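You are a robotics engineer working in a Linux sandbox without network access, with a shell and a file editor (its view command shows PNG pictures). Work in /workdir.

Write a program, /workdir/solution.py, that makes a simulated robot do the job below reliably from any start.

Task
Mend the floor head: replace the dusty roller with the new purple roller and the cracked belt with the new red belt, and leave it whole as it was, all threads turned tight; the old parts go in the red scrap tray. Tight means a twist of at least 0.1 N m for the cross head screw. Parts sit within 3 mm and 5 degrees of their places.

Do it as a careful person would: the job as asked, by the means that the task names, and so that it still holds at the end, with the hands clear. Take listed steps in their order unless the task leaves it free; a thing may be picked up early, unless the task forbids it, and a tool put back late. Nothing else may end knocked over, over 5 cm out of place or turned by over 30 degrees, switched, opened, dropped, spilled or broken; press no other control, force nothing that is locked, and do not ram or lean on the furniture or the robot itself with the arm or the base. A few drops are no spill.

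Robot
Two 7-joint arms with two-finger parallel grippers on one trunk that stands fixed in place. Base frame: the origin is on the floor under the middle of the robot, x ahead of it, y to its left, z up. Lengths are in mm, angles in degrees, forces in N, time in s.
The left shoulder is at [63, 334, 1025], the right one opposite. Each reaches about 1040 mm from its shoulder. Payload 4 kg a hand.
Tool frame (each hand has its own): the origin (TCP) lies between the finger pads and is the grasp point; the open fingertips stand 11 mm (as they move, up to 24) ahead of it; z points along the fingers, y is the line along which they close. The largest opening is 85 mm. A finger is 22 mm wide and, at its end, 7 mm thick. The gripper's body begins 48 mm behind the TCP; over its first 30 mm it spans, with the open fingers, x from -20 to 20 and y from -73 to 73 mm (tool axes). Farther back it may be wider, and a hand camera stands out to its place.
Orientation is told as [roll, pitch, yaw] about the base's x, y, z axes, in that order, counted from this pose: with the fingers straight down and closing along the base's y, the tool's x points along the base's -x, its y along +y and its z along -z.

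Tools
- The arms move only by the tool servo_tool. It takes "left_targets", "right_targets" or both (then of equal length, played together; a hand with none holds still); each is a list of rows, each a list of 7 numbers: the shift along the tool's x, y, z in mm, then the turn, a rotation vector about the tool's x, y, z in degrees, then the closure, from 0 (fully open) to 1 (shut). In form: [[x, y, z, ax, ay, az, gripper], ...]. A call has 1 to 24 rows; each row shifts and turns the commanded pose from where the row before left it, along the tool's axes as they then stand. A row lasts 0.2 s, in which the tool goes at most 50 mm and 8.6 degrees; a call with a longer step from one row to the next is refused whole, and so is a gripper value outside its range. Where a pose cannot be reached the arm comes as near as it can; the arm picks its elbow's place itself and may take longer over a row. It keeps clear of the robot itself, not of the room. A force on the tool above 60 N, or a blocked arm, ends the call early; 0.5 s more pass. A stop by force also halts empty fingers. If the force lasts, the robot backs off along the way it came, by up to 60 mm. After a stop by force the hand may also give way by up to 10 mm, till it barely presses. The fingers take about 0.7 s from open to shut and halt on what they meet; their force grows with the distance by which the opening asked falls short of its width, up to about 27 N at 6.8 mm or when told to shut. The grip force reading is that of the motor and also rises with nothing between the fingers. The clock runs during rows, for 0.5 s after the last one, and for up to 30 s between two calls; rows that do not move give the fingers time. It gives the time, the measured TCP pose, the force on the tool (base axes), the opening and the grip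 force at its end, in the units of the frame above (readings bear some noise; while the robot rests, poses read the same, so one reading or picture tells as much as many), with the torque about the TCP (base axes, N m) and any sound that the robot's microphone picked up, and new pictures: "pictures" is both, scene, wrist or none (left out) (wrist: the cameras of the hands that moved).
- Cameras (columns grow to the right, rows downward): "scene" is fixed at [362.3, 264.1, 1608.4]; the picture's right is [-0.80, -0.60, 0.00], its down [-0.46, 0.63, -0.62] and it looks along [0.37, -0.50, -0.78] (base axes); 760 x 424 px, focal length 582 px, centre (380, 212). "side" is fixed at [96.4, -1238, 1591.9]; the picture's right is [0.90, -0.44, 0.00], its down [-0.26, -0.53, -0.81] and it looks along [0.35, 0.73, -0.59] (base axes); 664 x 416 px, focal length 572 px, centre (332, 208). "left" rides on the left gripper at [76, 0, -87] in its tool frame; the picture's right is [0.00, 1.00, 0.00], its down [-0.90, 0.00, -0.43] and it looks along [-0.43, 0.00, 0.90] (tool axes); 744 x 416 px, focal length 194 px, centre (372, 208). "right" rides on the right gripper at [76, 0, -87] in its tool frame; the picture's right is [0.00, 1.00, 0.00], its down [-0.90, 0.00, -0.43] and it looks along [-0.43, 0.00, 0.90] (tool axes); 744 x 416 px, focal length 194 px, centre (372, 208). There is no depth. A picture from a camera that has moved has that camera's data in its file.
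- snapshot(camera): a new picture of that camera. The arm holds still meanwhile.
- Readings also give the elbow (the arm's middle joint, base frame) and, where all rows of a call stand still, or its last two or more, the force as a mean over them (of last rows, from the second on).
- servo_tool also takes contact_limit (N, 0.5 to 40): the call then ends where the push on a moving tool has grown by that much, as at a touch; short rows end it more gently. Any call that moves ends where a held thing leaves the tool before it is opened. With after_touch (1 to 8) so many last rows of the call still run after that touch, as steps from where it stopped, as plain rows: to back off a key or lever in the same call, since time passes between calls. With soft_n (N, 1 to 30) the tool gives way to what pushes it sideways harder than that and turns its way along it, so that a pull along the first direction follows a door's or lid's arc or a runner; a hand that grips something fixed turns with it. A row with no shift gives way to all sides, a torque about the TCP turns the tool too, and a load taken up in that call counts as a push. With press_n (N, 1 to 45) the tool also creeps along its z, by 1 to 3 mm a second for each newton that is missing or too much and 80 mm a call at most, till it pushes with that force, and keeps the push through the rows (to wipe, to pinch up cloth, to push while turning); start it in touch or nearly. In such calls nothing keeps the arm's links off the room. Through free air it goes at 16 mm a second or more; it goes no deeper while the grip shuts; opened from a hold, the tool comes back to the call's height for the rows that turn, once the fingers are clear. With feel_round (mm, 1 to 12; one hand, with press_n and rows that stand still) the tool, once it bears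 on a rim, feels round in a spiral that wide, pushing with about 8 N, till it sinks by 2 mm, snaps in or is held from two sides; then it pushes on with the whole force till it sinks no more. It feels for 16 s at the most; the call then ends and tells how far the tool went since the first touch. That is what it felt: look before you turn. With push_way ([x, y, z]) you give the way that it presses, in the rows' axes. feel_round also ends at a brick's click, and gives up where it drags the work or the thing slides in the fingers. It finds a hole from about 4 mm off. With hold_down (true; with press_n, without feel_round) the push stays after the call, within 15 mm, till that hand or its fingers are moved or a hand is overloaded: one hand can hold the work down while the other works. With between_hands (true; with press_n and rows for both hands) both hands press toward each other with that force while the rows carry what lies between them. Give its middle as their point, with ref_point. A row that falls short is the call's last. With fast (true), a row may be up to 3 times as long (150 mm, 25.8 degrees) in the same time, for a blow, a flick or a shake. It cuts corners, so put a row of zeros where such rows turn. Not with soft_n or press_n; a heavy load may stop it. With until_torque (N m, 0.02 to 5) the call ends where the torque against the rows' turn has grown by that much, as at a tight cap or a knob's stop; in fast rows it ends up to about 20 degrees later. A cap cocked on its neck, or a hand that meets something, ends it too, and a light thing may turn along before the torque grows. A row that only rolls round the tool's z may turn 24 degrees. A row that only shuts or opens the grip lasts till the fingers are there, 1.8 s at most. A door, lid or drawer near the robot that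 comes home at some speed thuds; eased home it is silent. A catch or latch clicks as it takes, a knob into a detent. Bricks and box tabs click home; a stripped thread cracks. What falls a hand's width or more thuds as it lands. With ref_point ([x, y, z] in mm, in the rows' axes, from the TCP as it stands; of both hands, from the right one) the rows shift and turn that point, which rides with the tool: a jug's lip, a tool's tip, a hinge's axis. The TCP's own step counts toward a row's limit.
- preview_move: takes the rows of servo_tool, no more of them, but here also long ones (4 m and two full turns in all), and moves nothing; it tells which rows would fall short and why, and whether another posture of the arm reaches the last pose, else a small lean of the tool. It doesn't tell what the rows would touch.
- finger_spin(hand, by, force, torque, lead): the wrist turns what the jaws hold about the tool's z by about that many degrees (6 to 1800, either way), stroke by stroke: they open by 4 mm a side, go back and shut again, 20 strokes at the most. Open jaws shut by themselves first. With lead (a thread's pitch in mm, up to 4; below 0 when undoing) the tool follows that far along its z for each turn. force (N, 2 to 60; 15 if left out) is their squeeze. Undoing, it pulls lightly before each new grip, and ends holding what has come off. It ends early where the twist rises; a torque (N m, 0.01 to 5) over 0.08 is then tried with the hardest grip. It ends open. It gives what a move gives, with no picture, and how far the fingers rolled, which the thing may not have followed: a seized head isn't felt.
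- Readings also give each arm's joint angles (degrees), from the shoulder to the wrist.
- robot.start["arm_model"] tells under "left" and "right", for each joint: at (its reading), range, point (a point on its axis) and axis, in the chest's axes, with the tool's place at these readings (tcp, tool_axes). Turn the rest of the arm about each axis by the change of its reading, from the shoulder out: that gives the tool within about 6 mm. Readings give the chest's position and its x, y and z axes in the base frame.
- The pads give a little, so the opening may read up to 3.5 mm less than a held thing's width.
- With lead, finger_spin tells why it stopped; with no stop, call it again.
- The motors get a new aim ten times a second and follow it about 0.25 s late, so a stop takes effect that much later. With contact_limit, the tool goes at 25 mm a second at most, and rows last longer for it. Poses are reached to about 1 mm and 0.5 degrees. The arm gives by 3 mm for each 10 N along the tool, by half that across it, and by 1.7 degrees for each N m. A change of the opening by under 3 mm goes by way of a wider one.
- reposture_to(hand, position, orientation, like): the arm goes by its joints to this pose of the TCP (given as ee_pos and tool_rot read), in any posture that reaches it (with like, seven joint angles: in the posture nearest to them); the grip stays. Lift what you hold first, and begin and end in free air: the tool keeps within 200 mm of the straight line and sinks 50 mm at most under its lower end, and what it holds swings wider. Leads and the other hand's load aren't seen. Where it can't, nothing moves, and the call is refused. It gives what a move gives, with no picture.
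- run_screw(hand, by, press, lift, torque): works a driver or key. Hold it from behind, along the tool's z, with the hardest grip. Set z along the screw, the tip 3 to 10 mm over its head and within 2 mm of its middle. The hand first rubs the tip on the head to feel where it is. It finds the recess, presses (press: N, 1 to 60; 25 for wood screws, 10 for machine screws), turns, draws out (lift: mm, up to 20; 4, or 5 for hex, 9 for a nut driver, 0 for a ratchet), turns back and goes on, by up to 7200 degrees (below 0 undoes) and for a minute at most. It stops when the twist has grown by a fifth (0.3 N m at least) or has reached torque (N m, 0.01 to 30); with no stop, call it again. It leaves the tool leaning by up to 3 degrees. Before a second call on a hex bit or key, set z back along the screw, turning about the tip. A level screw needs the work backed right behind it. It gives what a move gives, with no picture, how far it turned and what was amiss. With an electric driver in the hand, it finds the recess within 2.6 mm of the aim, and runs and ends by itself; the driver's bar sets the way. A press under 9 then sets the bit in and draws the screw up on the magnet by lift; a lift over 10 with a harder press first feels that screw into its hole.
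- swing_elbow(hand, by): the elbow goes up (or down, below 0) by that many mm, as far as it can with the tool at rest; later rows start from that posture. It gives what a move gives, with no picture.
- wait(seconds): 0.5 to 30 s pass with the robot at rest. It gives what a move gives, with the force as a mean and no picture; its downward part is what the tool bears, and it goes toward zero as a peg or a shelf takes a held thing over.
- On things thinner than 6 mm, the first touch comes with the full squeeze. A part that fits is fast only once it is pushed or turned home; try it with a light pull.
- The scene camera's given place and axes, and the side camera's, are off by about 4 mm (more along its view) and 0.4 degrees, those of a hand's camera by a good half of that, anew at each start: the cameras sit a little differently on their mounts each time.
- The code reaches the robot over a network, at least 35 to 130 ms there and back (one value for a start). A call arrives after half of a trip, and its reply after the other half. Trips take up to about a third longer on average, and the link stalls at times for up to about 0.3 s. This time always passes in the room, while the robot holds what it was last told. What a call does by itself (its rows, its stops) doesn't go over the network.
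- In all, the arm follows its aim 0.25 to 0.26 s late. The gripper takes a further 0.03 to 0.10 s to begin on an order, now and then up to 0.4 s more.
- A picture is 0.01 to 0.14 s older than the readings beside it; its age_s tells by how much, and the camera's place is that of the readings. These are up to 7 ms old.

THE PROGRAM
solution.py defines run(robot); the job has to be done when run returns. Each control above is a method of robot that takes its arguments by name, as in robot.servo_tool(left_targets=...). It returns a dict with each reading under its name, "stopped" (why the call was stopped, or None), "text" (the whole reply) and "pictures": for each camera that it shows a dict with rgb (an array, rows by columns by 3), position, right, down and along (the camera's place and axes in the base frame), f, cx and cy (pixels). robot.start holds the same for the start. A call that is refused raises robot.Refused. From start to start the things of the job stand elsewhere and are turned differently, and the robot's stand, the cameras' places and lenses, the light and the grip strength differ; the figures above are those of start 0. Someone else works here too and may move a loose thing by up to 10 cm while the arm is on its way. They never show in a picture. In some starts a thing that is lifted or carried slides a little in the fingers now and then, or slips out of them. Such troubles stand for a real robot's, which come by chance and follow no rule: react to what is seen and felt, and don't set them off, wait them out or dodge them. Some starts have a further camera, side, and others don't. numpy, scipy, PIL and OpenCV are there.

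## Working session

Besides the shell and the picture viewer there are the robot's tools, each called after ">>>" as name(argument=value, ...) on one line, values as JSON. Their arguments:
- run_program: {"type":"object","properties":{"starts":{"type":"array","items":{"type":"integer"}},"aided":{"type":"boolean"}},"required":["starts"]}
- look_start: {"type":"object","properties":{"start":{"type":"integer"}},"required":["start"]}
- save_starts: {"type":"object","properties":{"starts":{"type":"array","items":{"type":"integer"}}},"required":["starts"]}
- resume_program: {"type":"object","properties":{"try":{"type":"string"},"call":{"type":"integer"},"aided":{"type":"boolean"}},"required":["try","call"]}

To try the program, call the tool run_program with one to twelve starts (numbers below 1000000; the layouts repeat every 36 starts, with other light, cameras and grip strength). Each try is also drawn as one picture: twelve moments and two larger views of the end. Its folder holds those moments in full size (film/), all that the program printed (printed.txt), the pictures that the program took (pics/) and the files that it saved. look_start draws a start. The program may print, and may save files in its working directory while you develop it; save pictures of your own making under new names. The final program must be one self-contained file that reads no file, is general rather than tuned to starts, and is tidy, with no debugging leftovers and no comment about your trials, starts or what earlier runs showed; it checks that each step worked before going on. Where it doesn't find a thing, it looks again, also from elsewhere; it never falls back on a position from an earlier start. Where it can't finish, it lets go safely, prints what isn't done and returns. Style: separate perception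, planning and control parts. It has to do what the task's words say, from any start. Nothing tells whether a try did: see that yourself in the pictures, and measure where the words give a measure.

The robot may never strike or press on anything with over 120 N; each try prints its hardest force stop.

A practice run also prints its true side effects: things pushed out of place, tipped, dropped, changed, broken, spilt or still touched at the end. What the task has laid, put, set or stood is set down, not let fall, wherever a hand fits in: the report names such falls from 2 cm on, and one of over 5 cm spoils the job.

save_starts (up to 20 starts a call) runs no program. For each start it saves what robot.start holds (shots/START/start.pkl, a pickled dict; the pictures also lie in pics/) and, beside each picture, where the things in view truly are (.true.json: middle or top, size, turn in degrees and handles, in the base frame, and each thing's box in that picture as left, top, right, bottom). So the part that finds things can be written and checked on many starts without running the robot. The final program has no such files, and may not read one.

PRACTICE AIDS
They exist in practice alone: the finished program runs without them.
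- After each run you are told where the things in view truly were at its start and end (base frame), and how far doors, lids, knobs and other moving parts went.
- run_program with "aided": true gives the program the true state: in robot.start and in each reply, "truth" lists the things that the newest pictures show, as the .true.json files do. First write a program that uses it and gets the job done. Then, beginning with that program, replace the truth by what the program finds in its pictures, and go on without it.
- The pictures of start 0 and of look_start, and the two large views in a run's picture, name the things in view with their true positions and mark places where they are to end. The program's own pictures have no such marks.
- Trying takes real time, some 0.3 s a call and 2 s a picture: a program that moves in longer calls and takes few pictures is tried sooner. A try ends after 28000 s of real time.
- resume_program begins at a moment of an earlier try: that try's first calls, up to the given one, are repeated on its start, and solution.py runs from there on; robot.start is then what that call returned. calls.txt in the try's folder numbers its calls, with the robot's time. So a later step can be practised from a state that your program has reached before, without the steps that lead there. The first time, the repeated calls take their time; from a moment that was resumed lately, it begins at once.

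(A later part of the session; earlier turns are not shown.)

```bash
cd /workdir; cat src/e_control.py; cat src/x_dev.py; cat mk.py
```

```text
# ======================================================================================
# Control
# ======================================================================================

# grip is the held thing's pose in the tool frame.
Load = namedtuple("Load", "kind grip width")


class Setback(Exception):
    """A step did not work; it may be tried again."""


class Stuck(Setback):
    """A gripped thing does not come away."""


class Link:
    """The robot with its newest readings."""

    def __init__(self, robot):
        self.robot = robot
        self.reply = robot.start

    def ask(self, control, **arguments):
        try:
            return getattr(self.robot, control)(**arguments)
        except self.robot.Refused as refusal:
            raise Setback(f"the robot refused a call ({refusal})") from None

    def act(self, control, **arguments):
        self.reply = self.ask(control, **arguments)
        return self.reply


class Hand:
    """One arm. Its rows are relative to the commanded pose, so that pose is tracked as the aim."""

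    def __init__(self, link, side):
        self.link, self.side = link, side
        self.mount_fix, self.base_fix = np.eye(4), np.eye(4)
        self.aim = self.pose
        self.closure = 1 - min(self.width, FULL_OPENING) / FULL_OPENING
        self.load = None
        self.strained = False

    def reading(self, name):
        return np.array(self.link.reply[f"{self.side}_{name}"], float)

    @property
    def pose(self):
        roll, pitch, yaw = self.reading("tool_rot")
        return self.base_fix @ shift(*self.reading("ee_pos")) @ turn(z=yaw) @ turn(y=pitch) @ turn(x=roll) @ DOWN

    @property
    def width(self):
        return max(float(self.reading("gripper_width")), 0.0)

    @property
    def load_pose(self):
        return self.pose @ self.load.grip

    @load_pose.setter
    def load_pose(self, pose):
        self.load = self.load._replace(grip=inv(self.pose) @ pose)

    @property
    def lost_load(self):
        return self.load is not None and self.width < 0.5 * self.load.width

    @property
    def pinching(self):
        return self.width < 5

    def holds(self, *kinds):
        return self.load is not None and any(self.load.kind is kind for kind in kinds)

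    def body(self):
        """The hand and its load as boxes in the tool frame."""
        return hand_boxes(self.width) + (moved(self.load.kind.solids, self.load.grip) if self.load else [])

    def holding_at(self, pose):
        """The tool pose that brings the load to a pose."""
        return pose @ inv(self.load.grip)

    def rows(self, poses):
        moves = [inv(a) @ b for a, b in zip([self.aim] + poses, poses)]
        return {f"{self.side}_targets": [[*map(float, place(move)), *map(float, rotvec(move)), float(self.closure)]
                                         for move in moves]}

    def path(self, targets, pace, swing):
        legs = [steps(a, b, pace, swing) for a, b in zip((self.aim,) + targets, targets) if max(apart(a, b)) > 0.01]
        return list(itertools.chain(*legs)) or [targets[-1]]

    def reaches(self, *targets):
        return "every row is in reach" in self.link.ask("preview_move", **self.rows(self.path(targets, 150, 40)))["text"]

    def play(self, poses, **options):
        """Run up to 24 rows; tell whether they were ended early."""
        start = self.aim
        reply = self.link.act("servo_tool", **self.rows(poses), **options)
        stopped, text = bool(reply["stopped"]), reply["text"]
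        if "on the row's line" in text:
            line = [pose for a, b in zip([start] + poses, poses) for pose in [a] + steps(a, b, 0.2, 0.2)]
            self.aim = min(line, key=lambda pose: np.hypot(*apart(pose, self.pose)))
        elif stopped or "out of reach" in text or "press_n" in options:
            self.aim, self.strained = self.pose, "press_n" in options
        elif self.strained:
            self.aim, self.strained = self.pose, False
        else:
            self.aim = poses[-1]
        if self.load and ("left the tool" in text or self.lost_load):
            raise Setback(f"the {self.load.kind.name} slipped out of the fingers")
        if "out of reach" in text:
            raise Setback(f"the {self.side} arm fell short of a pose")
        if stopped and not options:
            raise Setback(f"the {self.side} arm was stopped ({reply['stopped']})")
        return stopped

    def move(self, *targets, pace=40.0, swing=8.0, touch=None, opening=None, settle=2):
        """Go through poses at a pace in mm a row; with touch (N), stop at a contact and tell whether there was one."""
        if opening is not None:
            self.closure = 1 - opening / FULL_OPENING
        poses = self.path(targets, pace, swing)
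        poses += [poses[-1]] * settle
        options = {"contact_limit": touch} if touch else {}
        return any(self.play(poses[i:i + 24], **options) for i in range(0, len(poses), 24))

    def shove(self, x=0.0, y=0.0, z=0.0, **options):
        """Move along the base's axes."""
        return self.move(shift(x, y, z) @ self.aim, **options)

    def home_in(self, *targets, point=(0.0, 0.0, FINGERTIP), **options):
        """Go through poses one by one, each time taking out what a point of the tool has missed its place by."""
        for target in targets:
            self.aim = shift(*(apply(self.pose, point) - apply(self.aim, point))) @ self.aim
            if self.move(target, settle=1, **options):
                return True
        return False

    def push(self, way, force, poses, **options):
        """Keep up a push in a direction while going through poses."""
        return self.play(poses, press_n=force, push_way=[*map(float, self.aim[:3, :3].T @ way)], **options)

    def press(self, force, rows, swivel=0.0, **options):
        """Push down for some rows, each of which may turn the tool about the vertical."""
        poses = [shift(*place(self.aim)) @ turn(z=swivel * (row + 1)) @ attitude(self.aim) for row in range(rows)]
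        return self.push((0, 0, -1), force, poses, **options)

    def reposture(self, pose, joints):
        """Go by the joints to an upright pose, in the posture nearest to some joint angles."""
        self.link.act("reposture_to", hand=self.side, position=[*map(float, place(pose))],
                      orientation=[0.0, 0.0, float(heading(pose @ DOWN))], like=joints)
        self.aim = self.pose

    def grip(self, kind, pose, width):
        """Shut the fingers on a thing of a known width."""
        self.move(self.aim, opening=0, settle=1)
        if not -min(3.5, width / 2) < self.width - width < 3.5:
            raise Setback(f"the fingers missed the {kind.name}")
        self.load = Load(kind, inv(self.pose) @ pose, self.width)

    def spread(self, opening):
        """Set the opening of empty fingers."""
        if not self.load and abs(self.width - min(opening, FULL_OPENING)) > 1:
            self.move(self.aim, opening=min(opening, FULL_OPENING), settle=0)

    def release(self, opening):
        self.load = None
        self.spread(opening)



# ---------------- dev only
import pickle as _pk, time as _tm, traceback as _tb, base64 as _b64, zlib as _zl
np.set_printoptions(precision=1, suppress=True, linewidth=200)
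_D=dict(n=0,views=[],truth=None,job=None)
def note(*a):
    with open('log.txt','a') as f: print(*a,file=f)
_ask=Link.ask
def _ask2(self,control,**k):
    try: r=_ask(self,control,**k)
    except Setback as e: note('REFUSED',control,e); raise
    _D['n']+=1
    if control=='snapshot':
        _D['truth']=r.get('truth'); _D['pic']=r['pictures'][k['camera']]
    elif control=='preview_move':
        if 'every row is in reach' not in r['text']: note(_D['n'],'preview',r['text'][:160].replace('\n',' '))
    else:
        s='left' if 'left_targets' in k else 'right'
        ex=[l for l in r['text'].split('\n') if not l.startswith(('left_','right_','chest','t:','right joints allow','stops so','left joints allow'))]
        ex=' / '.join(ex).replace('stopped in row','row').replace(' (right hand)','').replace("the force on the tool changed by as much as was asked; the commanded pose now lies on the row's line, as far along as the tool got",'touch')[:200]
        f=lambda v:','.join('%g'%x for x in v)
        note(_D['n'],s[0],len(k.get(s+'_targets',[])),''.join(o[0] for o in k if 'targets' not in o),f(r[s+'_ee_pos']),' ',f(r[s+'_tool_rot']),'F',f(r[s+'_contact_force']),'M',f(r[s+'_moment']),'w',r[s+'_gripper_width'],ex)
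    return r
Link.ask=_ask2
_look=Handler.look
def _look2(self,hand,at=None):
    v=_look(self,hand,at); p=dict(_D['pic']); i=len(_D['views']); _D['views'].append(0)
    cv2.imwrite('v%03d.png'%i,p.pop('rgb')[...,::-1])
    with open('views.pkl','ab') as f: _pk.dump(dict(pic=p,side=hand.side,mount=hand.mount_fix,base=hand.base_fix,blockers=[tuple(b) for b in v.blockers],truth=_D['truth'],right=self.right.pose,left=self.left.pose,grip=self.right.load.grip if self.right.load else None,head=self.bench.head if self.bench else None),f)
    note(_D['n'],'VIEW',i,hand.side); return v
Handler.look=_look2
_NAMES={'sole plate':'grey sole plate','belt cover':'yellow belt cover','new roller':'purple roller','new belt':'red belt','screwdriver':'electric cross screwdriver','scrap tray':'scrap','dusty roller':'dusty roller','cracked belt':'cracked'}
def _tru(kind):
    return ' ; '.join(' '.join(str(t[k]).replace('.0,',',').replace('.0]',']') for k in ('centre','yaw','tilt','pivot','axis') if t.get(k) is not None) for t in _D['truth'] or [] if t['name'].startswith(_NAMES[kind.name]))
_REF={'sole plate':(-30.5,8,6),'belt cover':(0,-2.5,-13),'new roller':(0,13,0),'dusty roller':(0,13,0),'screwdriver':(0,0,-136)}
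def _ps(kind,P): return '%s %s'%(apply(P,_REF.get(kind.name,(0,0,0))),rotvec(P))
_spot=Handler.spot
def _spot2(self,kind,views):
    r=_spot(self,kind,views); note('SPOT',kind.name,_ps(kind,self.bench.pose(kind)) if r else None,'| T',_tru(kind)); return r
Handler.spot=_spot2
_fit=in_fingers
def in_fingers(*a,**k):
    r=_fit(*a,**k); _D['fit']=r; return r
_gauge=Handler.gauge
def _gauge2(self,h,*a):
    g=h.load.grip; K=h.load.kind
    try: return _gauge(self,h,*a)
    finally:
        d=inv(g)@h.load.grip; note('GAUGE',K.name,_ps(K,h.load_pose),'d',place(d),rotvec(d),'%.2f %d'%_D['fit'][1:],'| T',_tru(K))
Handler.gauge=_gauge2
_gd=Job.gauge_driver
def _gd2(self):
    _gd(self); P=self.right.load_pose; note('TIP',apply(inv(self.bench.head)@P,DRIVER_TIP)+[685,-268,780],rotvec(P),'| T',_tru(DRIVER).split(';')[-1])
Job.gauge_driver=_gd2
_KINDS={k.name:k for k in list(globals().values()) if isinstance(k,Kind)}
def _state(job):
    S={k:v for k,v in vars(job).items() if k not in('link','left','right','bench')}
    H={h.side:dict(vars(h),link=None,load=h.load and (h.load.kind.name,*h.load[1:])) for h in (job.left,job.right)}
    B=job.bench and dict(vars(job.bench),things={n:p for n,(k,p) in job.bench.things.items()},fixtures=[tuple(b) for b in job.bench.fixtures])
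    return dict(S=S,H=H,B=B,n=_D['n'])
def _restore(job,st):
    vars(job).update(st['S']); _D['n']=st['n']
    for h in (job.left,job.right):
        d=st['H'][h.side]; vars(h).update(d,link=job.link,load=d['load'] and Load(_KINDS[d['load'][0]],*d['load'][1:]))
    B=st['B']; job.bench=Bench(B['head']); vars(job.bench).update(B,things={n:(_KINDS[n],p) for n,p in B['things'].items()},fixtures=[Box(*b) for b in B['fixtures']])
_D['out']=[]
def _sb(self,m): Exception.__init__(self,m); note('SETBACK',m); _D['out'].append('%d:%s'%(_D.get('step',-1),m[4:34]))
Setback.__init__=_sb
def run(robot):
    job=Job(robot); t0=_tm.time(); out=_D['out']
    _FIRST,_LAST,hook=0,_END,_HOOK
    if robot.start['t']>0:
        _,_FIRST,_LAST,hook,st=min(_STATES,key=lambda s:abs(s[0]-robot.start['t'])); _restore(job,_pk.loads(_zl.decompress(_b64.b64decode(st))))
    S=job.steps()
    if hook: S=globals()[hook](job,S) or []
    i=_FIRST
    for i,(name,step) in list(enumerate(S))[_FIRST:_LAST]:
        _pk.dump(_state(job),open('state%d.pkl'%i,'wb')); note('STEP',i,name,'call',_D['n'],'t',job.link.reply['t'],'real %.0f'%(_tm.time()-t0))
        _D['step']=i
        try: bad=job.attempt(step,_TRIES)
        except Exception: note('CRASH',_tb.format_exc()); print(out,_tb.format_exc()[-100:]); return
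        if bad: print('FAILED',out[-2:]); return
    _pk.dump(_state(job),open('state%d.pkl'%(i+1),'wb')); note('END real %.0f'%(_tm.time()-t0)); print('ok',len(out))
import sys,base64,pickle,glob,re,zlib,os
from dv import src
# mk.py last[:hook] tries [run:first:last[:hook]]...
a=(sys.argv[1]+':').split(':'); tries=int(sys.argv[2]); S=[]
for x in sys.argv[3:]:
    r,first,last,hook=(x+':').split(':')[:4]; d=glob.glob(f'runs/{r}')[0] if glob.glob(f'runs/{r}') else glob.glob(f'runs/{r}*')[0]; b=open(f'{d}/state{first}.pkl','rb').read(); n=pickle.loads(b)['n']
    t=float([l for l in open(d+'/calls.txt') if l.split()[0]==str(n)][0].split()[1])
    S.append((t,int(first),int(last),hook,base64.b64encode(zlib.compress(b)).decode())); print('resume',d[5:],'call',n,'t',t)
open('solution.py','w').write(src(*'abcdefx')+(open('h.py').read() if os.path.exists('h.py') else '')+f'\n_STATES={S!r}\n_END={a[0]};_HOOK={a[1]!r};_TRIES={tries}\n')
compile(open('solution.py').read(),'s','exec')
```

```bash
cd /workdir; sed -n 1,400p src/f_job.py
```

```text
# ======================================================================================
# Handling: looking, picking up and setting down
# ======================================================================================

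REST = {"left": shift(450, 300, 1050) @ turn(z=90) @ DOWN, "right": shift(500, -480, 1050) @ turn(z=20) @ DOWN}
REST_JOINTS = {"left": [20, 20, 20, 80, -5, 80, -100], "right": [10, 25, 45, 80, -18, 82, -125]}
SURVEYS = [[shift(x, y, 1010) @ turn(y=-6) @ turn(z=yaw) @ DOWN for x, y, yaw in stops] for stops in (
    ((640, -500, 5), (640, -280, 10), (620, -70, 20)),
    ((560, -30, 30), (700, -200, 20), (700, -420, 10), (560, -620, 5)))]
# Yaw, lean about x, lean about y and distance of the views that tie each camera to its hand.
CALIBRATION = {
    "right": ((10, 0, 0, 165), (90, 0, -28, 185), (180, -25, 0, 180), (180, 30, 0, 180), (270, 0, 0, 175)),
    "left": ((0, -20, -30, 200), (90, -35, 0, 180), (180, 0, -25, 190), (240, -25, -25, 205))}
MEETING = shift(-90, 110, 110)
STAGES = {"left": shift(-110, 215, 140), "right": shift(0, 136, 140)}
WAY_TO_TRAY = ((-70, -270), (10, -150), (-80, -50), (10, 60), (-70, 150))
ATTEMPTS = 7
TIGHT = 0.16
SCREW_SEARCH = ((0, 0), (0, 0), (1.3, 0), (-1.3, 0), (0, 1.2), (0, -1.2))
ROLLER_WIGGLES = ((1.0, 0), (1.5, 2), (1.5, -4), (2.0, 4), (2.5, -6), (2.5, 6))


class Handler:
    """The two hands at the bench."""

    def __init__(self, robot):
        self.link = Link(robot)
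        self.left, self.right = Hand(self.link, "left"), Hand(self.link, "right")
        self.bench = None
        self.earlier_views = []

    def look(self, hand, at=None):
        """Take a picture with a hand's camera; at is a held thing that is meant to show in it."""
        blockers = []
        for each in (self.left, self.right):
            boxes = hand_boxes(each.width)[:10 if each is hand else None]
            if each.load and each.load.kind is not at:
                boxes += moved(each.load.kind.solids, each.load.grip)
            blockers += [Box(solid.pose, solid.half + 1.5) for solid in moved(boxes, each.pose)]
        return View(self.link.ask("snapshot", camera=hand.side)["pictures"][hand.side], hand, blockers)

    def travel(self, hand, goal):
        gently = {"pace": 25, "swing": 6} if hand.load else {}
        hand.move(*self.bench.route(hand.side, hand.aim, goal, hand.body()), **gently)

    def withdraw(self, hand):
        self.travel(hand, REST[hand.side])

    def survey(self, stops):
        views = []
        for stop in stops:
            self.right.move(shift(z=max(stop[2, 3] - self.right.aim[2, 3], 0)) @ self.right.aim, stop,
                            opening=None if self.right.load else FULL_OPENING)
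            views.append(self.look(self.right))
        return views

    def look_down_on(self, points):
        hand, views = self.right, []
        for point in points:
            self.travel(hand, self.bench.vantage(point, hand.body() + hand_boxes(FULL_OPENING)))
            hand.spread(FULL_OPENING)
            views.append(self.look(hand))
        return views

    def look_at(self, pose, all_round=False):
        """Look at a place from two sides, or from four."""
        asides = [(0, y, 0) for y in sorted((-55, 55), key=lambda y: abs(pose[1, 3] + y - self.right.aim[1, 3]))]
        if all_round:
            asides = [(0, 80, 0), (-80, 0, 0), (0, -80, 0), (110, 0, 0)]
        return self.look_down_on(place(pose) + asides)

    def look_for_changes(self):
        """Take the pictures of the way to the tray once more."""
        hand, views = self.right, []
        for earlier in self.earlier_views:
            self.travel(hand, earlier.tool)
            hand.spread(FULL_OPENING)
            views.append(self.look(hand))
            views[-1].compare(earlier, self.bench.table + HEAD_HEIGHT / 2)
        return views

    def spot(self, kind, views):
        """Note where the views show a thing; tell whether they do."""
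        bench = self.bench
        found = locate(views, kind, bench.table, bench.screens(kind), bench.pose(kind), kind.name in bench.fallen)
        if found is not None:
            self.bench.note(kind, found)
        return found is not None

    def find(self, kind):
        """Look for a thing where it was last seen, then over the whole bench, then from elsewhere."""
        def look_closely():
            return self.spot(kind, self.look_at(self.bench.pose(kind), kind.name in self.bench.fallen))

        last = self.bench.pose(kind)
        if kind.colour == "changed":
            seen = self.spot(kind, self.look_for_changes())
        else:
            seen = last is not None and look_closely() or any(self.spot(kind, self.survey(stops)) for stops in SURVEYS)
            if seen and (last is None or apart(last, self.bench.pose(kind))[0] > 80):
                look_closely()
        if not seen:
            raise Setback(f"the {kind.name} is not to be seen")
        return self.bench.pose(kind)

    def take(self, kind, grasps):
        """Shut the right hand on a thing that was just found."""
        hand, pose = self.right, self.bench.pose(kind)
        for grasp in self.bench.ranked(kind, pose, grasps(pose))[:60]:
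            target = pose @ grasp.tool
            if hand.reaches(target @ shift(z=-75), target):
                break
        else:
            raise Setback(f"the {kind.name} is out of reach")
        hand.spread(grasp.opening)
        self.travel(hand, target @ shift(z=-75))
        if not (kind.name in self.bench.fallen
                or still_there(self.look(hand), kind, pose, self.bench.table, self.bench.solids(kind))):
            raise Setback(f"the {kind.name} is no longer where it was")
        if hand.home_in(target @ shift(z=-45), target @ shift(z=-28), target, pace=5, touch=3):
            short = apart(hand.pose, target)[0]
            hand.move(hand.aim @ shift(z=-1), settle=0)
            if short > 9:
                self.bench.failed_grasps.append(target)
                raise Setback(f"something is in the way of the {kind.name}")
        self.bench.failed_grasps.append(target)
        hand.grip(kind, pose, grasp.width)
        self.bench.failed_grasps.pop()
        x, _, z = place(inv(target) @ hand.pose)
        hand.load_pose = hand.pose @ inv(grasp.tool @ canted(-grasp.cant) @ shift(x, 0, z))
        self.bench.forget(kind)

    def lift(self, hand, height):
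        start = hand.aim
        if hand.shove(z=height, pace=4, touch=12):
            name = hand.load.kind.name
            hand.move(start, pace=3, touch=15)
            self.let_go(hand)
            raise Stuck(f"the {name} is stuck")

    def gauge(self, holder, watcher=None):
        """Measure how a hand's load sits in its fingers."""
        kind = holder.load.kind
        found = in_fingers(self.look(watcher or holder, kind), holder)
        if found.share < 0.35:
            raise Setback(f"the {kind.name} does not sit right in the fingers")
        holder.load_pose = found.pose

    def let_go(self, hand, gap=14, back=45):
        """Open the fingers and draw them back from their load."""
        self.bench.note(hand.load.kind, hand.load_pose)
        hand.release(hand.width + gap)
        hand.move(hand.aim @ shift(z=-back), pace=12)

    def set_down(self, pose, gap=14):
        """Lower the right hand's load till it stands on what is under it, and let go."""
        hand, target = self.right, self.right.holding_at(pose)
        self.travel(hand, shift(z=40) @ target)
        touched = hand.move(shift(z=-10) @ target, pace=3, touch=2)
        if not touched or hand.pose[2, 3] > target[2, 3] + 15:
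            hand.shove(z=30)
            raise Setback(f"there is no clear place under the {hand.load.kind.name}")
        self.let_go(hand, gap)

    def set_down_at_one_of(self, poses, gap=14):
        hand = self.right
        for pose in itertools.islice(poses, 40):
            if hand.reaches(shift(z=80) @ hand.holding_at(pose), hand.holding_at(pose)):
                self.set_down(pose, gap)
                return
        raise Setback(f"there is no room for the {hand.load.kind.name}")

    def park(self):
        """Leave the right hand's load on the table."""
        kind, grip, _ = self.right.load
        self.set_down_at_one_of(self.bench.plate_parking(grip) if kind is PLATE else self.bench.parking(kind, grip))

    def pick_up(self, kind, grasps, height):
        """Find a thing and lift it with the right hand, unless that holds it already."""
        if not self.right.load:
            self.find(kind)
            self.take(kind, grasps)
            self.lift(self.right, height)

    def recover(self):
        """After a setback: note what was lost and free empty hands."""
        self.link.act("wait", seconds=1)
        for hand in (self.left, self.right):
            if hand.lost_load:
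                self.bench.note_fall(hand.load.kind, hand.load_pose)
                hand.load = None
            if not hand.load and apart(hand.aim, REST[hand.side])[0] > 20:
                hand.release(hand.width + 8)
                with suppress(Setback):
                    hand.move(hand.aim @ shift(z=-50), pace=5, touch=15)
        if not self.left.load and self.bench:
            self.withdraw(self.left)


# ======================================================================================
# The job
# ======================================================================================

class Job(Handler):
    """The steps of the repair. Each one can be begun anew after a setback."""

    def __init__(self, robot):
        super().__init__(robot)
        self.driver_home = None
        self.driving_in = False
        self.tight = [True] * len(SCREW_HEADS)

    def calibrate(self, hand, head, views=()):
        """Look at the head from several sides and fit it together with the camera's mount."""
        views, focus = list(views), apply(head, (-5, 68, 4))
        for yaw, lean_x, lean_y, reach in CALIBRATION[hand.side]:
            tool = (shift(*focus) @ turn(lean_x, lean_y) @ turn(z=yaw) @ DOWN
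                    @ shift(*-CAMERA_ON_HAND) @ shift(z=-reach))
            if not overreach(hand.side, tool):
                self.travel(hand, tool)
                views.append(self.look(hand))
        found = fit(views, HEAD, head, (20, 20, 20, 0, 0, 5), calibrate=True)
        if found.share < 0.6:
            raise Setback("the pictures of the floor head do not agree")
        return found.pose

    def size_up(self):
        """Find the head and the things about it, and tie both cameras to it."""
        for hand in (self.left, self.right):
            hand.reposture(REST[hand.side], REST_JOINTS[hand.side])
        views = []
        for stops in SURVEYS:
            views += self.survey(stops)
            found = search(views, HEAD, range(610, 860, 25))
            if convincing(found):
                break
        else:
            raise Setback("the floor head is not to be seen")
        self.bench = Bench(found.pose)
        self.spot(DRIVER, views)
        self.bench = Bench(self.calibrate(self.right, found.pose, views))
        self.bench.map_table(views)
        self.bench.note(PLATE, self.bench.head @ PLATE_SEAT)
        self.bench.note(COVER, self.bench.head @ COVER_SEAT)
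        for kind in (DRIVER, TRAY, ROLLER, BELT):
            self.spot(kind, views)
        self.withdraw(self.right)
        fix = shift(*(place(self.bench.head) - place(self.calibrate(self.left, self.bench.head))))
        self.left.base_fix, self.left.aim = fix @ self.left.base_fix, fix @ self.left.aim
        self.withdraw(self.left)

    # ---- screws

    def take_driver(self):
        if not self.right.load:
            self.find(DRIVER)
            self.take(DRIVER, driver_grasps)
            if self.driver_home is None:
                self.driver_home = self.right.load_pose
                self.bench.fixtures += moved([DRIVER_STAND], self.driver_home)
            self.lift(self.right, 90)

    def driver_at(self, point):
        """The tool pose that holds the driver upright with its tip at a point of the head's frame."""
        return self.right.holding_at(self.bench.head @ shift(*(point - DRIVER_TIP)))

    def gauge_driver(self):
        """Measure how the driver sits in the fingers; its bit shows best over the yellow cover."""
        self.travel(self.right, self.driver_at(apply(COVER_SEAT, (-62, -2.5, 22))))
        pose = driver_in_fingers(self.look(self.right, DRIVER), self.right.load_pose)
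        if pose is None:
            raise Setback("the screwdriver's bit is not to be seen")
        self.right.load_pose = pose

    def push_way_bar(self):
        """The left fingertips push the bar's green end in while the right hand holds the driver out to them."""
        self.gauge_driver()
        driver = self.bench.head @ shift(-65, 118, 216) @ turn(z=80)
        self.travel(self.right, self.right.holding_at(driver))
        bar = shift(*apply(self.right.load_pose, DRIVER_BAR)) @ attitude(driver)
        far, near, home = (bar @ shift(x=gap) @ turn(y=75) @ DOWN @ shift(z=-FINGERTIP) for gap in (130, 40, 5))
        self.left.move(far, near, opening=0)
        self.left.move(home, pace=2, touch=4, settle=0)
        self.driving_in = "click" in self.link.reply["text"]
        self.left.move(far, REST["left"])
        if not self.driving_in:
            raise Setback("the driver's way bar did not click over")

    def set_bit(self, point):
        """Lower the bit onto a screw's head."""
        self.gauge_driver()
        above, *way_down = (self.driver_at(point + (0, 0, height)) for height in (14, 8, 3, -9))
        self.travel(self.right, above)
        self.right.home_in(*way_down, point=apply(self.right.load.grip, DRIVER_TIP), pace=2, touch=2)

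    def bit_height(self):
        """The height of the bit's tip over the top of a tight screw."""
        return apply(inv(self.bench.head) @ self.right.load_pose, DRIVER_TIP)[2] - SCREW_HEADS[0, 2]

    def undo_screw(self, point, again):
        """Pressing runs the driver; a screw that comes out raises the bit. Tell whether the screw is loose."""
        self.set_bit(point)
        heights = []
        while len(heights) < 3 or heights[-1] - heights[-2] > 0.4:
            self.right.press(10, 7)
            heights.append(self.bit_height())
        note("heights", np.array(heights))
        return heights[-1] - min(heights) > 2 or again and heights[-1] > 0.6

    def tighten_screw(self, point):
        """Run the screw in till the twist rises, which a slow turn of the hand watches for. Tell whether it did."""
        self.set_bit(point + (0, 0, 5))
        heights = [self.bit_height()]
        for rows in (8, 8, 24, 12):
            twisted = self.right.press(10, rows, swivel=-0.2, until_torque=TIGHT)
            heights.append(self.bit_height())
            note("heights", np.array(heights), twisted)
            if twisted and heights[-1] < 0.5:
                return True
            if len(heights) > 2 and heights[-2] - heights[-1] < 0.5 and not twisted:
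                break
        return False

    def turn_screws(self, inward):
        self.take_driver()
        if inward and not self.driving_in:
            self.push_way_bar()
        for number, point in enumerate(SCREW_HEADS):
            for attempt, offset in enumerate(SCREW_SEARCH):
                if self.tight[number] != inward:
                    aim = point + (*offset, 0)
                    self.tight[number] = self.tighten_screw(aim) if inward else not self.undo_screw(aim, attempt > 0)
                    self.right.shove(z=24, pace=6)
            if self.tight[number] != inward:
                raise Setback("a screw does not turn")

    def return_driver(self):
        hand = self.right
        if not hand.holds(DRIVER):
            return
        for x, y in ((0, 0), (2, 0), (-2, 0), (0, 2), (0, -2), (4, 0), (-4, 0)):
            self.gauge_driver()
            target = hand.holding_at(self.driver_home @ shift(x, y))
            self.travel(hand, shift(z=85) @ target)
            hand.home_in(*(shift(z=height) @ target for height in (76, 68, -2)),
                         point=apply(hand.load.grip, DRIVER_TIP), pace=4, touch=5)
            if hand.pose[2, 3] < target[2, 3] + 4:
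                self.let_go(hand, gap=30, back=70)
                return
            hand.move(shift(z=85) @ target, pace=8)
        raise Setback("the screwdriver does not go into its stand")

    # ---- taking apart

    def take_off(self, kind, grasps):
        """Lift a part off the head and leave it on the table."""
        self.pick_up(kind, grasps, 55 if kind is COVER else 30)
        with suppress(Setback):
            self.gauge(self.right)
        self.park()

    def make_room(self):
        """Lay the new roller aside if it leaves no room for the parts that are to come off."""
        if not self.right.load:
            views = self.survey(SURVEYS[0])
            for kind in (ROLLER, BELT):
                self.spot(kind, views)
            if next(self.bench.plate_parking(inv(plate_grasps(None)[0].tool)), None) is None:
                self.pick_up(ROLLER, roller_grasps, 40)
        if self.right.holds(ROLLER):
            self.gauge(self.right)
            self.park()

    def take_off_plate(self):
        """If the plate does not come away, the screws are undone once more."""
        if any(self.tight):
            self.turn_screws(inward=False)
        self.return_driver()
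        self.make_room()
        try:
            self.take_off(PLATE, plate_grasps)
        except Stuck:
            self.tight = [True] * len(SCREW_HEADS)
            raise

    def eye_way_to_tray(self):
        """See where the tray is, and keep the pictures: an old part that falls on the way will show against them."""
        self.earlier_views = self.look_down_on(apply(self.bench.head, [(x, y, 0) for x, y in WAY_TO_TRAY]))
        if not self.spot(TRAY, self.earlier_views[:2]):
            self.find(TRAY)

    def scrap(self, y):
        """Lay the right hand's load lengthwise in the tray, some way aside from its middle."""
        tray, (kind, grip, _) = self.bench.pose(TRAY), self.right.load
        spot, rest = tray @ turn(z=0 if tray[0, 0] > 0 else 180) @ shift(0, y, 4), rest_for(kind, grip)
        rest = shift(x=-(rest @ kind.solids[0].pose)[0, 3]) @ rest
        self.set_down_at_one_of(sorted((spot @ turn(z=yaw) @ rest for yaw in (0, 180)),
                                       key=lambda pose: apart(pose, self.right.load_pose)[1]), gap=7)

    def pull_off_belt(self):
```

```bash
cd /workdir; sed -n 401,800p src/f_job.py; cat ed.py dv.py t12.py sm.sh lg.sh
```

```text
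        """Hook a fingertip into the narrow gap behind the old belt, pinch the belt and pull it off its pulleys."""
        hand, head = self.right, self.bench.head

        def fingertip_at(y, z, lean=0):
            return head @ shift(1, y, z) @ turn(x=-lean) @ shift(0, 8, FINGERTIP) @ turn(z=180) @ DOWN

        hand.spread(16)
        self.travel(hand, fingertip_at(112, 35, 25))
        hand.home_in(fingertip_at(112, 12, 25))
        hand.move(fingertip_at(112, -12, 25), pace=3, touch=4)
        hand.move(fingertip_at(116, -12, 25), fingertip_at(116, -12), pace=2, swing=3, touch=15)
        hand.move(fingertip_at(116, -33), pace=3, touch=15)
        hand.move(fingertip_at(114, -33), opening=0)
        hand.grip(OLD_BELT, head @ shift(y=3) @ BELT_SEAT, BELT_WIDTH)
        hand.move(fingertip_at(128, -33), pace=2, touch=15)

    def scrap_belt(self):
        hand = self.right
        if not hand.load:
            if OLD_BELT.name in self.bench.fallen:
                self.find(OLD_BELT)
                if self.bench.in_tray(OLD_BELT):
                    return
                self.take(OLD_BELT, belt_grasps)
            else:
                self.eye_way_to_tray()
                self.pull_off_belt()
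            self.lift(hand, 50)
        self.scrap(26)

    def take_roller(self, kind):
        """No fingers fit beside a roller in the head: the left hand raises it by its pulley and the right takes over."""
        left, right, head, pose = self.left, self.right, self.bench.head, self.bench.pose(kind)
        if not self.bench.in_channel(pose):
            self.take(kind, roller_grasps)
            return
        end = max(apply(inv(head) @ pose, ROLLER_MIDDLE + [(0, -102, 0), (0, 102, 0)]), key=lambda point: point[1])
        pulley, raised = (head @ shift(*point) @ turn(x=-35) @ turn(z=90) @ DOWN @ shift(z=-16)
                          for point in (end, (-38, end[1] - 4, 32)))
        middle = head @ shift(-38, 13, 6) @ turn(x=14)
        hold = middle @ turn(z=90) @ DOWN @ shift(z=-16)
        right.spread(50)
        self.travel(right, shift(y=-40) @ hold @ shift(z=-80))
        left.spread(42)
        self.travel(left, pulley @ shift(z=-60))
        left.move(pulley, pace=4, touch=5)
        left.grip(kind, pose, 31)
        left.move(raised, pace=3, touch=25)
        right.move(hold @ shift(z=-60))
        right.move(hold, pace=4, touch=5)
        try:
            right.grip(kind, middle @ shift(y=end[1] - 128), ROLLER_WIDTH)
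            self.bench.forget(kind)
        except Setback:
            right.move(hold @ shift(z=-60), opening=50)
            left.move(pulley, pace=3, touch=10)
            raise
        finally:
            left.release(45)
        left.move(left.aim @ shift(z=-70), pace=15)
        self.withdraw(left)

    def scrap_roller(self):
        if not self.right.load:
            if OLD_ROLLER.name not in self.bench.fallen:
                self.eye_way_to_tray()
            if not (OLD_ROLLER.name in self.bench.fallen and self.spot(OLD_ROLLER, self.look_for_changes())):
                self.bench.note(OLD_ROLLER, self.bench.head @ ROLLER_SEAT)
            if self.bench.in_tray(OLD_ROLLER):
                return
            self.take_roller(OLD_ROLLER)
            self.lift(self.right, 50)
        self.scrap(-18)

    # ---- putting together

    def off_seat(self, kind, seat):
        """How a part is seen to sit, as its pose in the frame of its place."""
        target = self.bench.head @ seat
        others = [solid for other, pose in self.bench.things.values() if other.name not in (kind.name, ROLLER.name, BELT.name)
                  for solid in moved(other.solids, pose)]
        found = fit(self.look_at(target), kind, target, (5, 5, 0, 0, 0, 3), others)
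        note("seated", kind.name, place(inv(target) @ found.pose), rotvec(inv(target) @ found.pose), found[1:], _tru(kind))
        if not convincing(found):
            raise Setback(f"the {kind.name} is not to be seen in its place")
        return inv(target) @ found.pose

    def press_home(self, kind, seat, spots):
        """Press on spots of a part with shut fingers and check that they lie as low as they should."""
        hand, target = self.right, self.bench.head @ seat
        hand.spread(0)
        for force in (5, 15):
            heights = []
            for spot in spots:
                top = target @ shift(*spot) @ turn(z=90) @ DOWN @ shift(z=-FINGERTIP)
                hand.move(shift(z=40) @ top)
                hand.move(shift(z=-8) @ top, pace=4, touch=force)
                heights.append(hand.pose[2, 3] - top[2, 3])
                hand.move(shift(z=40) @ top, settle=0)
            note("press heights", kind.name, np.array(heights))
            if max(np.abs(heights)) < 2.5:
                return
        raise Setback(f"the {kind.name} is not down in its place")

    def fetch_roller(self):
        """Get the new roller into the right hand with its square ends level; each new grip takes out some of its roll."""
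        hand = self.right
        for _ in range(4):
            if not hand.load:
                self.find(ROLLER)
                self.take_roller(ROLLER)
                self.lift(hand, 45)
            self.gauge(hand)
            level, roll = unrolled(DOWN @ hand.load.grip)
            hand.load_pose = hand.pose @ DOWN @ level @ turn(y=np.clip(roll, -20, 20))
            if abs(roll) < 10:
                return
            self.park()
        raise Setback("the new roller does not sit right in the fingers")

    def fit_roller(self):
        """Wiggle the roller's ends into their slots till the fingers meet the housing; it slides down from there."""
        hand, seat = self.right, self.bench.head @ ROLLER_SEAT

        def sunk():
            return hand.load_pose[2, 3] < seat[2, 3] + 24.5

        self.fetch_roller()
        self.travel(hand, hand.holding_at(shift(z=60) @ seat))
        self.fetch_roller()
        hand.move(hand.holding_at(shift(z=50) @ seat), pace=8, swing=3)
        hand.home_in(*(hand.holding_at(seat @ shift(0, 0.3, height)) for height in (42, 34, 16)), pace=2, touch=1.5)
        for radius, roll in ROLLER_WIGGLES:
            if not sunk():
                height = hand.load_pose[2, 3] - seat[2, 3]
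                ring = [seat @ shift(radius * np.cos(angle), radius * np.sin(angle), height) @ turn(y=roll)
                        for angle in np.radians(range(0, 400, 40))]
                hand.push((0, 0, -1), 2.5, [hand.holding_at(pose) for pose in ring], soft_n=3)
                note("roller wiggle", place(inv(seat) @ hand.load_pose))
        hand.press(4, 8, soft_n=1)
        note("roller", place(inv(seat) @ hand.load_pose))
        if not sunk():
            hand.shove(z=25, pace=5)
            raise Setback("the new roller's ends missed their slots")
        self.let_go(hand, gap=3.3)
        self.bench.fallen.add(ROLLER.name)
        self.press_home(ROLLER, ROLLER_SEAT, [(0, y, ROLLER_WIDTH / 2) for y in (-62, 62)])
        self.bench.note(ROLLER, seat)

    def gauge_belt(self, holder):
        """A pinched belt shows its loop to its own hand's camera, one held by its faces only to the other hand's."""
        watcher, side = (self.left, 1) if holder is self.right else (self.right, -1)
        self.withdraw(watcher)
        self.travel(holder, self.bench.head @ STAGE)
        if holder.pinching:
            self.gauge(holder)
            return
        watcher.spread(40)
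        self.travel(watcher, shift(*place(holder.load_pose)) @ attitude(self.bench.head) @ shift(50, 83 * side, -25)
                    @ turn(x=-55 * side) @ DOWN)
        self.gauge(holder, watcher)
        self.withdraw(watcher)

    def pass_belt(self, giver, taker, tools):
        """The taker shuts on the belt's faces in one of some tool poses, told in the belt's frame."""
        belt = giver.load_pose
        for tool in self.bench.meetings([belt @ tool for tool in tools], moved(hand_boxes(giver.width + 12), giver.pose)):
            if taker.reaches(tool @ shift(z=-90), tool):
                break
        else:
            raise Setback("the hands cannot meet to pass the new belt")
        taker.spread(28)
        self.travel(taker, tool @ shift(z=-90))
        taker.move(tool @ shift(z=-45))
        if taker.home_in(tool, pace=5, touch=3):
            raise Setback("the fingers ran into the new belt")
        taker.grip(BELT, belt, BELT_WIDTH)
        giver.release(giver.width + 12)
        giver.move(giver.aim @ shift(z=-30), giver.aim @ shift(z=-130), pace=20)

    def hand_belt_over(self):
        """The left hand takes the belt by the end that sticks out of the right hand."""
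        grip = self.right.load.grip
        end = 1 if apply(inv(grip), (0, 0, 20))[0] < -5 else -1
        yaw = 270 if end * grip[0, 0] > 0 else 90
        self.travel(self.right, self.bench.head @ MEETING @ turn(x=45) @ turn(z=yaw) @ DOWN)
        self.pass_belt(self.right, self.left, belt_end_holds(end))

    def take_belt_back(self):
        """The right hand takes the belt by its middle, as it must to push it onto the pulleys."""
        left = self.left
        self.gauge_belt(left)
        if left.load.grip[2, 2] < 0:
            left.load_pose = left.load_pose @ turn(x=180)
        yaw = 90 if left.load.grip[2, 0] < 0 else -90
        self.travel(left, left.holding_at(self.bench.head @ MEETING @ shift(y=30) @ turn(x=55) @ turn(z=yaw)))
        self.pass_belt(left, self.right, [shift(8, 0, -9.5) @ turn(z=180) @ DOWN @ shift(z=-FINGERTIP)])

    def fetch_belt(self, above):
        """Get the new belt into the right hand in a measured grip that suits the pulleys."""
        hand = self.right
        if not self.left.load:
            self.pick_up(BELT, belt_grasps, 45)
        for _ in range(3):
            if self.left.load:
                self.take_belt_back()
            self.gauge_belt(hand)
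            if hand.load.grip[2, 2] > 0:
                hand.load_pose = hand.load_pose @ turn(x=180)
            if fit_for_pulleys(hand.load.grip) and hand.reaches(hand.holding_at(above)):
                return
            self.hand_belt_over()
        raise Setback("the new belt does not sit right in the fingers")

    def nudge_belt_home(self):
        """Push on both ends of the belt with shut fingertips."""
        hand, seat = self.right, self.bench.head @ BELT_SEAT
        hand.spread(0)
        for x in (-51, 51):
            home = seat @ shift(x, BELT_WIDTH / 2) @ turn(x=-35) @ turn(z=180) @ DOWN @ shift(0, -7, -FINGERTIP)
            beside = shift(*seat[:3, 1] * 14) @ home
            self.travel(hand, shift(z=45) @ beside)
            hand.home_in(beside, home, pace=3, touch=3)
            hand.move(beside, shift(z=45) @ beside, pace=8)

    def fit_belt(self):
        """Lower the belt beside its pulleys and push it sideways onto them."""
        hand, seat = self.right, self.bench.head @ BELT_SEAT
        above, outward = seat @ shift(0, 17, 45), seat[:3, 1]
        self.fetch_belt(above)
        self.travel(hand, hand.holding_at(above))
        hand.move(hand.holding_at(seat @ shift(y=17)), pace=4, touch=4)
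        hand.home_in(*(hand.holding_at(seat @ shift(0, y, 1)) for y in (15, 12.5, 5)), pace=1.5, touch=2)
        hand.push(-outward, 4, [hand.aim] * 4, feel_round=4)
        note("belt", place(inv(seat) @ hand.load_pose), rotvec(inv(seat) @ hand.load_pose))
        out = (inv(seat) @ hand.load_pose)[1, 3]
        if out > 2.5:
            hand.shove(*outward * (17 - out), pace=3)
            hand.shove(z=45, pace=5)
            raise Setback("the new belt does not go onto its pulleys")
        self.bench.note(BELT, hand.load_pose)
        hand.release(13.5)
        hand.shove(*outward * 2)
        hand.shove(z=50, pace=4)
        sits = self.off_seat(BELT, BELT_SEAT)
        if not in_place(sits):
            self.nudge_belt_home()
            sits = self.off_seat(BELT, BELT_SEAT)
        if not in_place(sits):
            raise Setback("the new belt is not in its place")

    def put_on(self, kind, seat, grasps):
        """Bring a parked part back and let it find its place under a light, yielding push."""
        hand, target = self.right, self.bench.head @ seat
        self.pick_up(kind, grasps, 30)
        if hand.load.grip[2, 2] > -0.8:
            self.park()
            self.pick_up(kind, grasps, 30)
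        aside, height = (3.5, 60) if kind is COVER else (0, 35)
        self.travel(hand, hand.holding_at(target @ shift(0, aside, height)))
        self.gauge(hand)
        hand.move(hand.holding_at(target @ shift(0, aside, height - 5)), swing=3)
        way_down = ((aside, height - 12), (aside, 18), (0, 15), (0, 12), (0, -2))
        hand.home_in(*(hand.holding_at(target @ shift(0, y, z)) for y, z in way_down), pace=3, touch=3)
        hand.press(8, 10, soft_n=1)
        note("put", place(inv(target) @ hand.load_pose))
        if hand.load_pose[2, 3] > target[2, 3] + 6:
            hand.shove(z=height, pace=4)
            raise Setback(f"the {kind.name} did not go down into its place")
        self.let_go(hand)
        self.press_home(kind, seat, [(x, 0, 2.5) if kind is COVER else (0, x, 5) for x in (-50, 50)])
        if not in_place(self.off_seat(kind, seat)):
            raise Setback(f"the {kind.name} is not in its place")
        self.bench.note(kind, target)

    def steps(self):
        return [
            ("find the floor head", self.size_up),
            ("undo the screws", lambda: self.turn_screws(inward=False)),
            ("put the screwdriver aside", self.return_driver),
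            ("take off the sole plate", self.take_off_plate),
            ("take off the belt cover", lambda: self.take_off(COVER, cover_grasps)),
            ("scrap the cracked belt", self.scrap_belt),
            ("scrap the dusty roller", self.scrap_roller),
            ("fit the new roller", self.fit_roller),
            ("fit the new belt", self.fit_belt),
            ("put the belt cover back", lambda: self.put_on(COVER, COVER_SEAT, cover_grasps)),
            ("put the sole plate back", lambda: self.put_on(PLATE, PLATE_SEAT, plate_grasps)),
            ("tighten the screws", lambda: self.turn_screws(inward=True)),
            ("put the screwdriver back", self.return_driver),
            ("take the hands clear", lambda: self.withdraw(self.right))]

    # ---- setbacks

    def lay_aside(self):
        """Put down what the right hand holds, so that it can be gripped afresh."""
        self.return_driver()
        if self.right.holds(PLATE, COVER, ROLLER, BELT):
            self.park()

    def attempt(self, step, attempts=ATTEMPTS):
        """Try a step till it works; if it never does, return the last setback."""
        trouble = None
        for count in range(attempts):
            try:
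                if count:
                    self.recover()
                if count % 3 == 2:
                    self.lay_aside()
                step()
                return None
            except Setback as setback:
                trouble = setback
        return trouble

    def leave_off(self):
        """Empty both hands and take them clear."""
        if self.left.holds(BELT) and not self.right.load:
            self.take_belt_back()
        self.return_driver()
        if self.right.load:
            self.park()
        for hand in (self.left, self.right):
            if hand.load:
                hand.shove(z=-150, pace=4, touch=3)
                self.let_go(hand)
            self.withdraw(hand)


def run(robot):
    job = Job(robot)
    steps_left = job.steps()
    while steps_left:
        trouble = job.attempt(steps_left[0][1])
        if trouble:
            if job.bench:
                job.attempt(job.leave_off, attempts=2)
            print(f"Stopped because {trouble}. Not done: {'; '.join(name for name, _ in steps_left)}.")
            return
        steps_left.pop(0)
    print("The floor head is mended.")


import glob
def rep(l,*pairs):
    p=glob.glob('/workdir/src/%s_*.py'%l)[0]; s=open(p).read()
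    for a,b in zip(pairs[::2],pairs[1::2]):
        assert s.count(a)==1,(s.count(a),a); s=s.replace(a,b)
    open(p,'w').write(s)
def fn(l,name,text):
    import re
    p=glob.glob('/workdir/src/%s_*.py'%l)[0]; s=open(p).read()
    m=re.search(r'^( *)def %s\('%name,s,re.M); n=len(m.group(1))
    e=re.compile(r'\n+(?= {0,%d}[^\s])|\n+\Z'%n).search(s,m.end())
    t=text.strip('\n'); s=s[:m.start()]+t+s[e.start():] if t else s[:m.start()]+s[e.end():]
    open(p,'w').write(s)
import pickle, numpy as np, cv2
from PIL import Image
def loadv(s,run='031'): return pickle.load(open(f'/workdir/runs/{run}_start{s}/views.pkl','rb'))
def save(ims,cols,sc=1,name='m'):
    ims=[cv2.resize(i,None,fx=sc,fy=sc,interpolation=cv2.INTER_CUBIC if sc>1 else cv2.INTER_AREA) if sc!=1 else i for i in ims]
    w=max(i.shape[1] for i in ims);h=max(i.shape[0] for i in ims)
    W=Image.new('RGB',(w*cols,h*((len(ims)+cols-1)//cols)))
    for i,im in enumerate(ims): W.paste(Image.fromarray(im),(w*(i%cols),h*(i//cols)))
    W.save('/workdir/pics/'+name+'.png')
import glob
def src(*letters):
    return ''.join(open(glob.glob('/workdir/src/%s_*.py'%l)[0]).read() for l in letters)
class FH:
    def __init__(s): s.mount_fix=np.eye(4); s.base_fix=np.eye(4); s.pose=np.eye(4)
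def mkviews(G,s,run='031'):
    V=loadv(s,run); H={'left':FH(),'right':FH()}; out={}
    for k,v in V.items():
        bl=[G['Box'](b.pose,b.half+2) for side,(T,w) in v['hands'].items() for b in G['moved'](G['hand_boxes'](w)[:(10 if side==v['side'] else None)],T)]
        out[k]=G['View'](v['pic'],H[v['side']],bl); out[k].raw=v['pic']['rgb']; out[k].truth=v['truth']; out[k].tool=v['hands'][v['side']][0]
    return out
def tru(V,n):
    for v in V.values():
        for t in v.truth:
            if t['name']==n: return t
def overlay(G,v,shape,pose,blockers=(),sc=3,pad=25,crop=True):
    im=cv2.resize(v.raw,None,fx=sc,fy=sc,interpolation=cv2.INTER_CUBIC); allp=[]
    for p in shape:
        P,N=G['outline'](v,p.parts,pose,blockers)
        if not len(P): continue
        uv=v.project(G['apply'](pose,P)); e=G['edge_offsets'](v,p.colour,uv,N,3); allp.append(uv)
        for q,ee in zip(uv,e): cv2.circle(im,tuple(np.int32(np.round(((q+.5)*sc-.5)))),1 if sc>=3 else 0,(0,255,0) if abs(ee)<.6 else (0,255,255) if abs(ee)<1.2 else (255,255,255) if ee==ee else (0,0,255),-1)
    if not crop or not allp: return im if not crop else im[:10,:10]
    a=np.concatenate(allp); lo=np.maximum(a.min(0)-pad,0).astype(int)*sc; hi=(a.max(0)+pad).astype(int)*sc
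    return im[lo[1]:hi[1],lo[0]:hi[0]]
np.set_printoptions(precision=2,suppress=True,linewidth=170)
def calib(G,s):
    V=mkviews(G,s); t=tru(V,'grey sole plate')['centre']; H={}
    for pre in ('','l_'): H[pre]=G['fit']([v for k,v in V.items() if k[:-1] in (pre+'s',pre+'c')],G['HEAD'],G['shift'](t[0],t[1]-5,780),[20,20,20,0,0,5],calibrate=True).pose
    return V,H
import json
def oldview(G,run,name,hand,w):
    d=json.load(open(f'/workdir/runs/{run}_start26/{name}.json')); d['rgb']=np.array(Image.open(f'/workdir/runs/{run}_start26/{name}.png').convert('RGB'))
    t=G['turn']; T=G['shift'](*d['tcp'])@t(z=d['rot'][2])@t(y=d['rot'][1])@t(x=d['rot'][0])@G['DOWN']
    v=G['View'](d,hand,[G['Box'](b.pose,b.half+2) for b in G['moved'](G['hand_boxes'](w)[:10],T)]); v.raw=d['rgb']; v.truth=d['truth']; v.tool=T; return v
def runviews(G,run):
    d=glob.glob(f'/workdir/runs/{run}*')[0] if not glob.glob(f'/workdir/runs/{run}') else f'/workdir/runs/{run}'; f=open(d+'/views.pkl','rb'); out=[]
    while True:
        try: r=pickle.load(f)
        except EOFError: return out
        h=FH(); h.mount_fix=r['mount']; h.base_fix=r['base']; p=dict(r['pic'],rgb=cv2.imread(d+'/v%03d.png'%len(out))[...,::-1].copy())
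        v=G['View'](p,h,[G['Box'](*b) for b in r['blockers']]); v.raw=p['rgb']; v.truth=r['truth']; v.r=r; v.tool=r['right']; out.append(v)
def wire(G,v,boxes,sc=2):
    im=cv2.resize(v.raw,None,fx=sc,fy=sc,interpolation=cv2.INTER_CUBIC)
    for b in boxes:
        uv=np.int32((v.project(G['corners'](b))+.5)*sc)
        for i in range(8):
            for k in (1,2,4):
                if not i&k: cv2.line(im,tuple(map(int,uv[i])),tuple(map(int,uv[i|k])),(0,255,0),1)
    return im
def bench(G,run,k):
    B=pickle.load(open(f'/workdir/runs/{run}/state{k}.pkl','rb'))['B']; K={k.name:k for k in list(G.values()) if isinstance(k,G['Kind'])}
    b=G['Bench'](B['head']); vars(b).update(B,things={n:(K[n],p) for n,p in B['things'].items()},fixtures=[G['Box'](*x) for x in B['fixtures']]); return b
def plan(G,b,extra=()):
    im=cv2.resize(np.uint8(np.dstack([np.where(b.room>0,220,90)]*3)),None,fx=3,fy=3,interpolation=cv2.INTER_NEAREST)
    for s,c in [(s,(0,0,255)) for s in b.solids()]+[(s,(255,0,0)) for s in extra]:
        p=(G['apply'](np.linalg.inv(b.head),G['corners'](s))[:,:2]-G['MAP_CORNER'])[:,::-1]; cv2.polylines(im,[cv2.convexHull(np.int32(p))],True,c,1)
    return im
from dv import *
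import time
G={}; exec(src(*'abcd'),G); globals().update({k:v for k,v in G.items() if k not in('plan','bench')})
ims=[]
for run in ('042_start20','034_start10','037_start12','042_start13'):
    b=bench(G,run,3); ex=[]
    for K,g in ((PLATE,plate_grasps),(COVER,cover_grasps),(ROLLER,None)):
        t=time.time(); grip=inv(g(0)[0].tool) if g else inv(roller_grasps(np.eye(4))[0].tool)
        p=next(b.parking(K,grip),None)
        print(run,K.name,None if p is None else (place(inv(b.head)@p),heading(p)),'%.1f'%(time.time()-t))
        if p is not None:
            ex+=moved(K.solids,p)
            if g: b.note(K,p)
    ims.append(plan(G,b,ex)[:, 380:])
save(ims,2,0.8)
#!/bin/bash
# summary of runs
for d in runs/$1*; do echo -n "== ${d#runs/}: "; awk '/^STEP/{s=$2} $1+0>0{n=$1+0} /^(SETB|CRASH|REFUSED)/{print "#" s "@" n, $0} /^END/{print}' $d/log.txt | sed -E 's/SETBACK (the )?//' | cut -c1-70 | tr '\n' ';'; echo; done
#!/bin/bash
# lg.sh run from to : log lines between two call numbers
awk -v a=$2 -v b=$3 '$1+0>0{n=$1+0} n>=a&&n<=b' runs/$1/log.txt | sed -E 's/ M \S+//; s/  +/ /g; s/\[ /[/g' | cut -c1-${4:-150}
```

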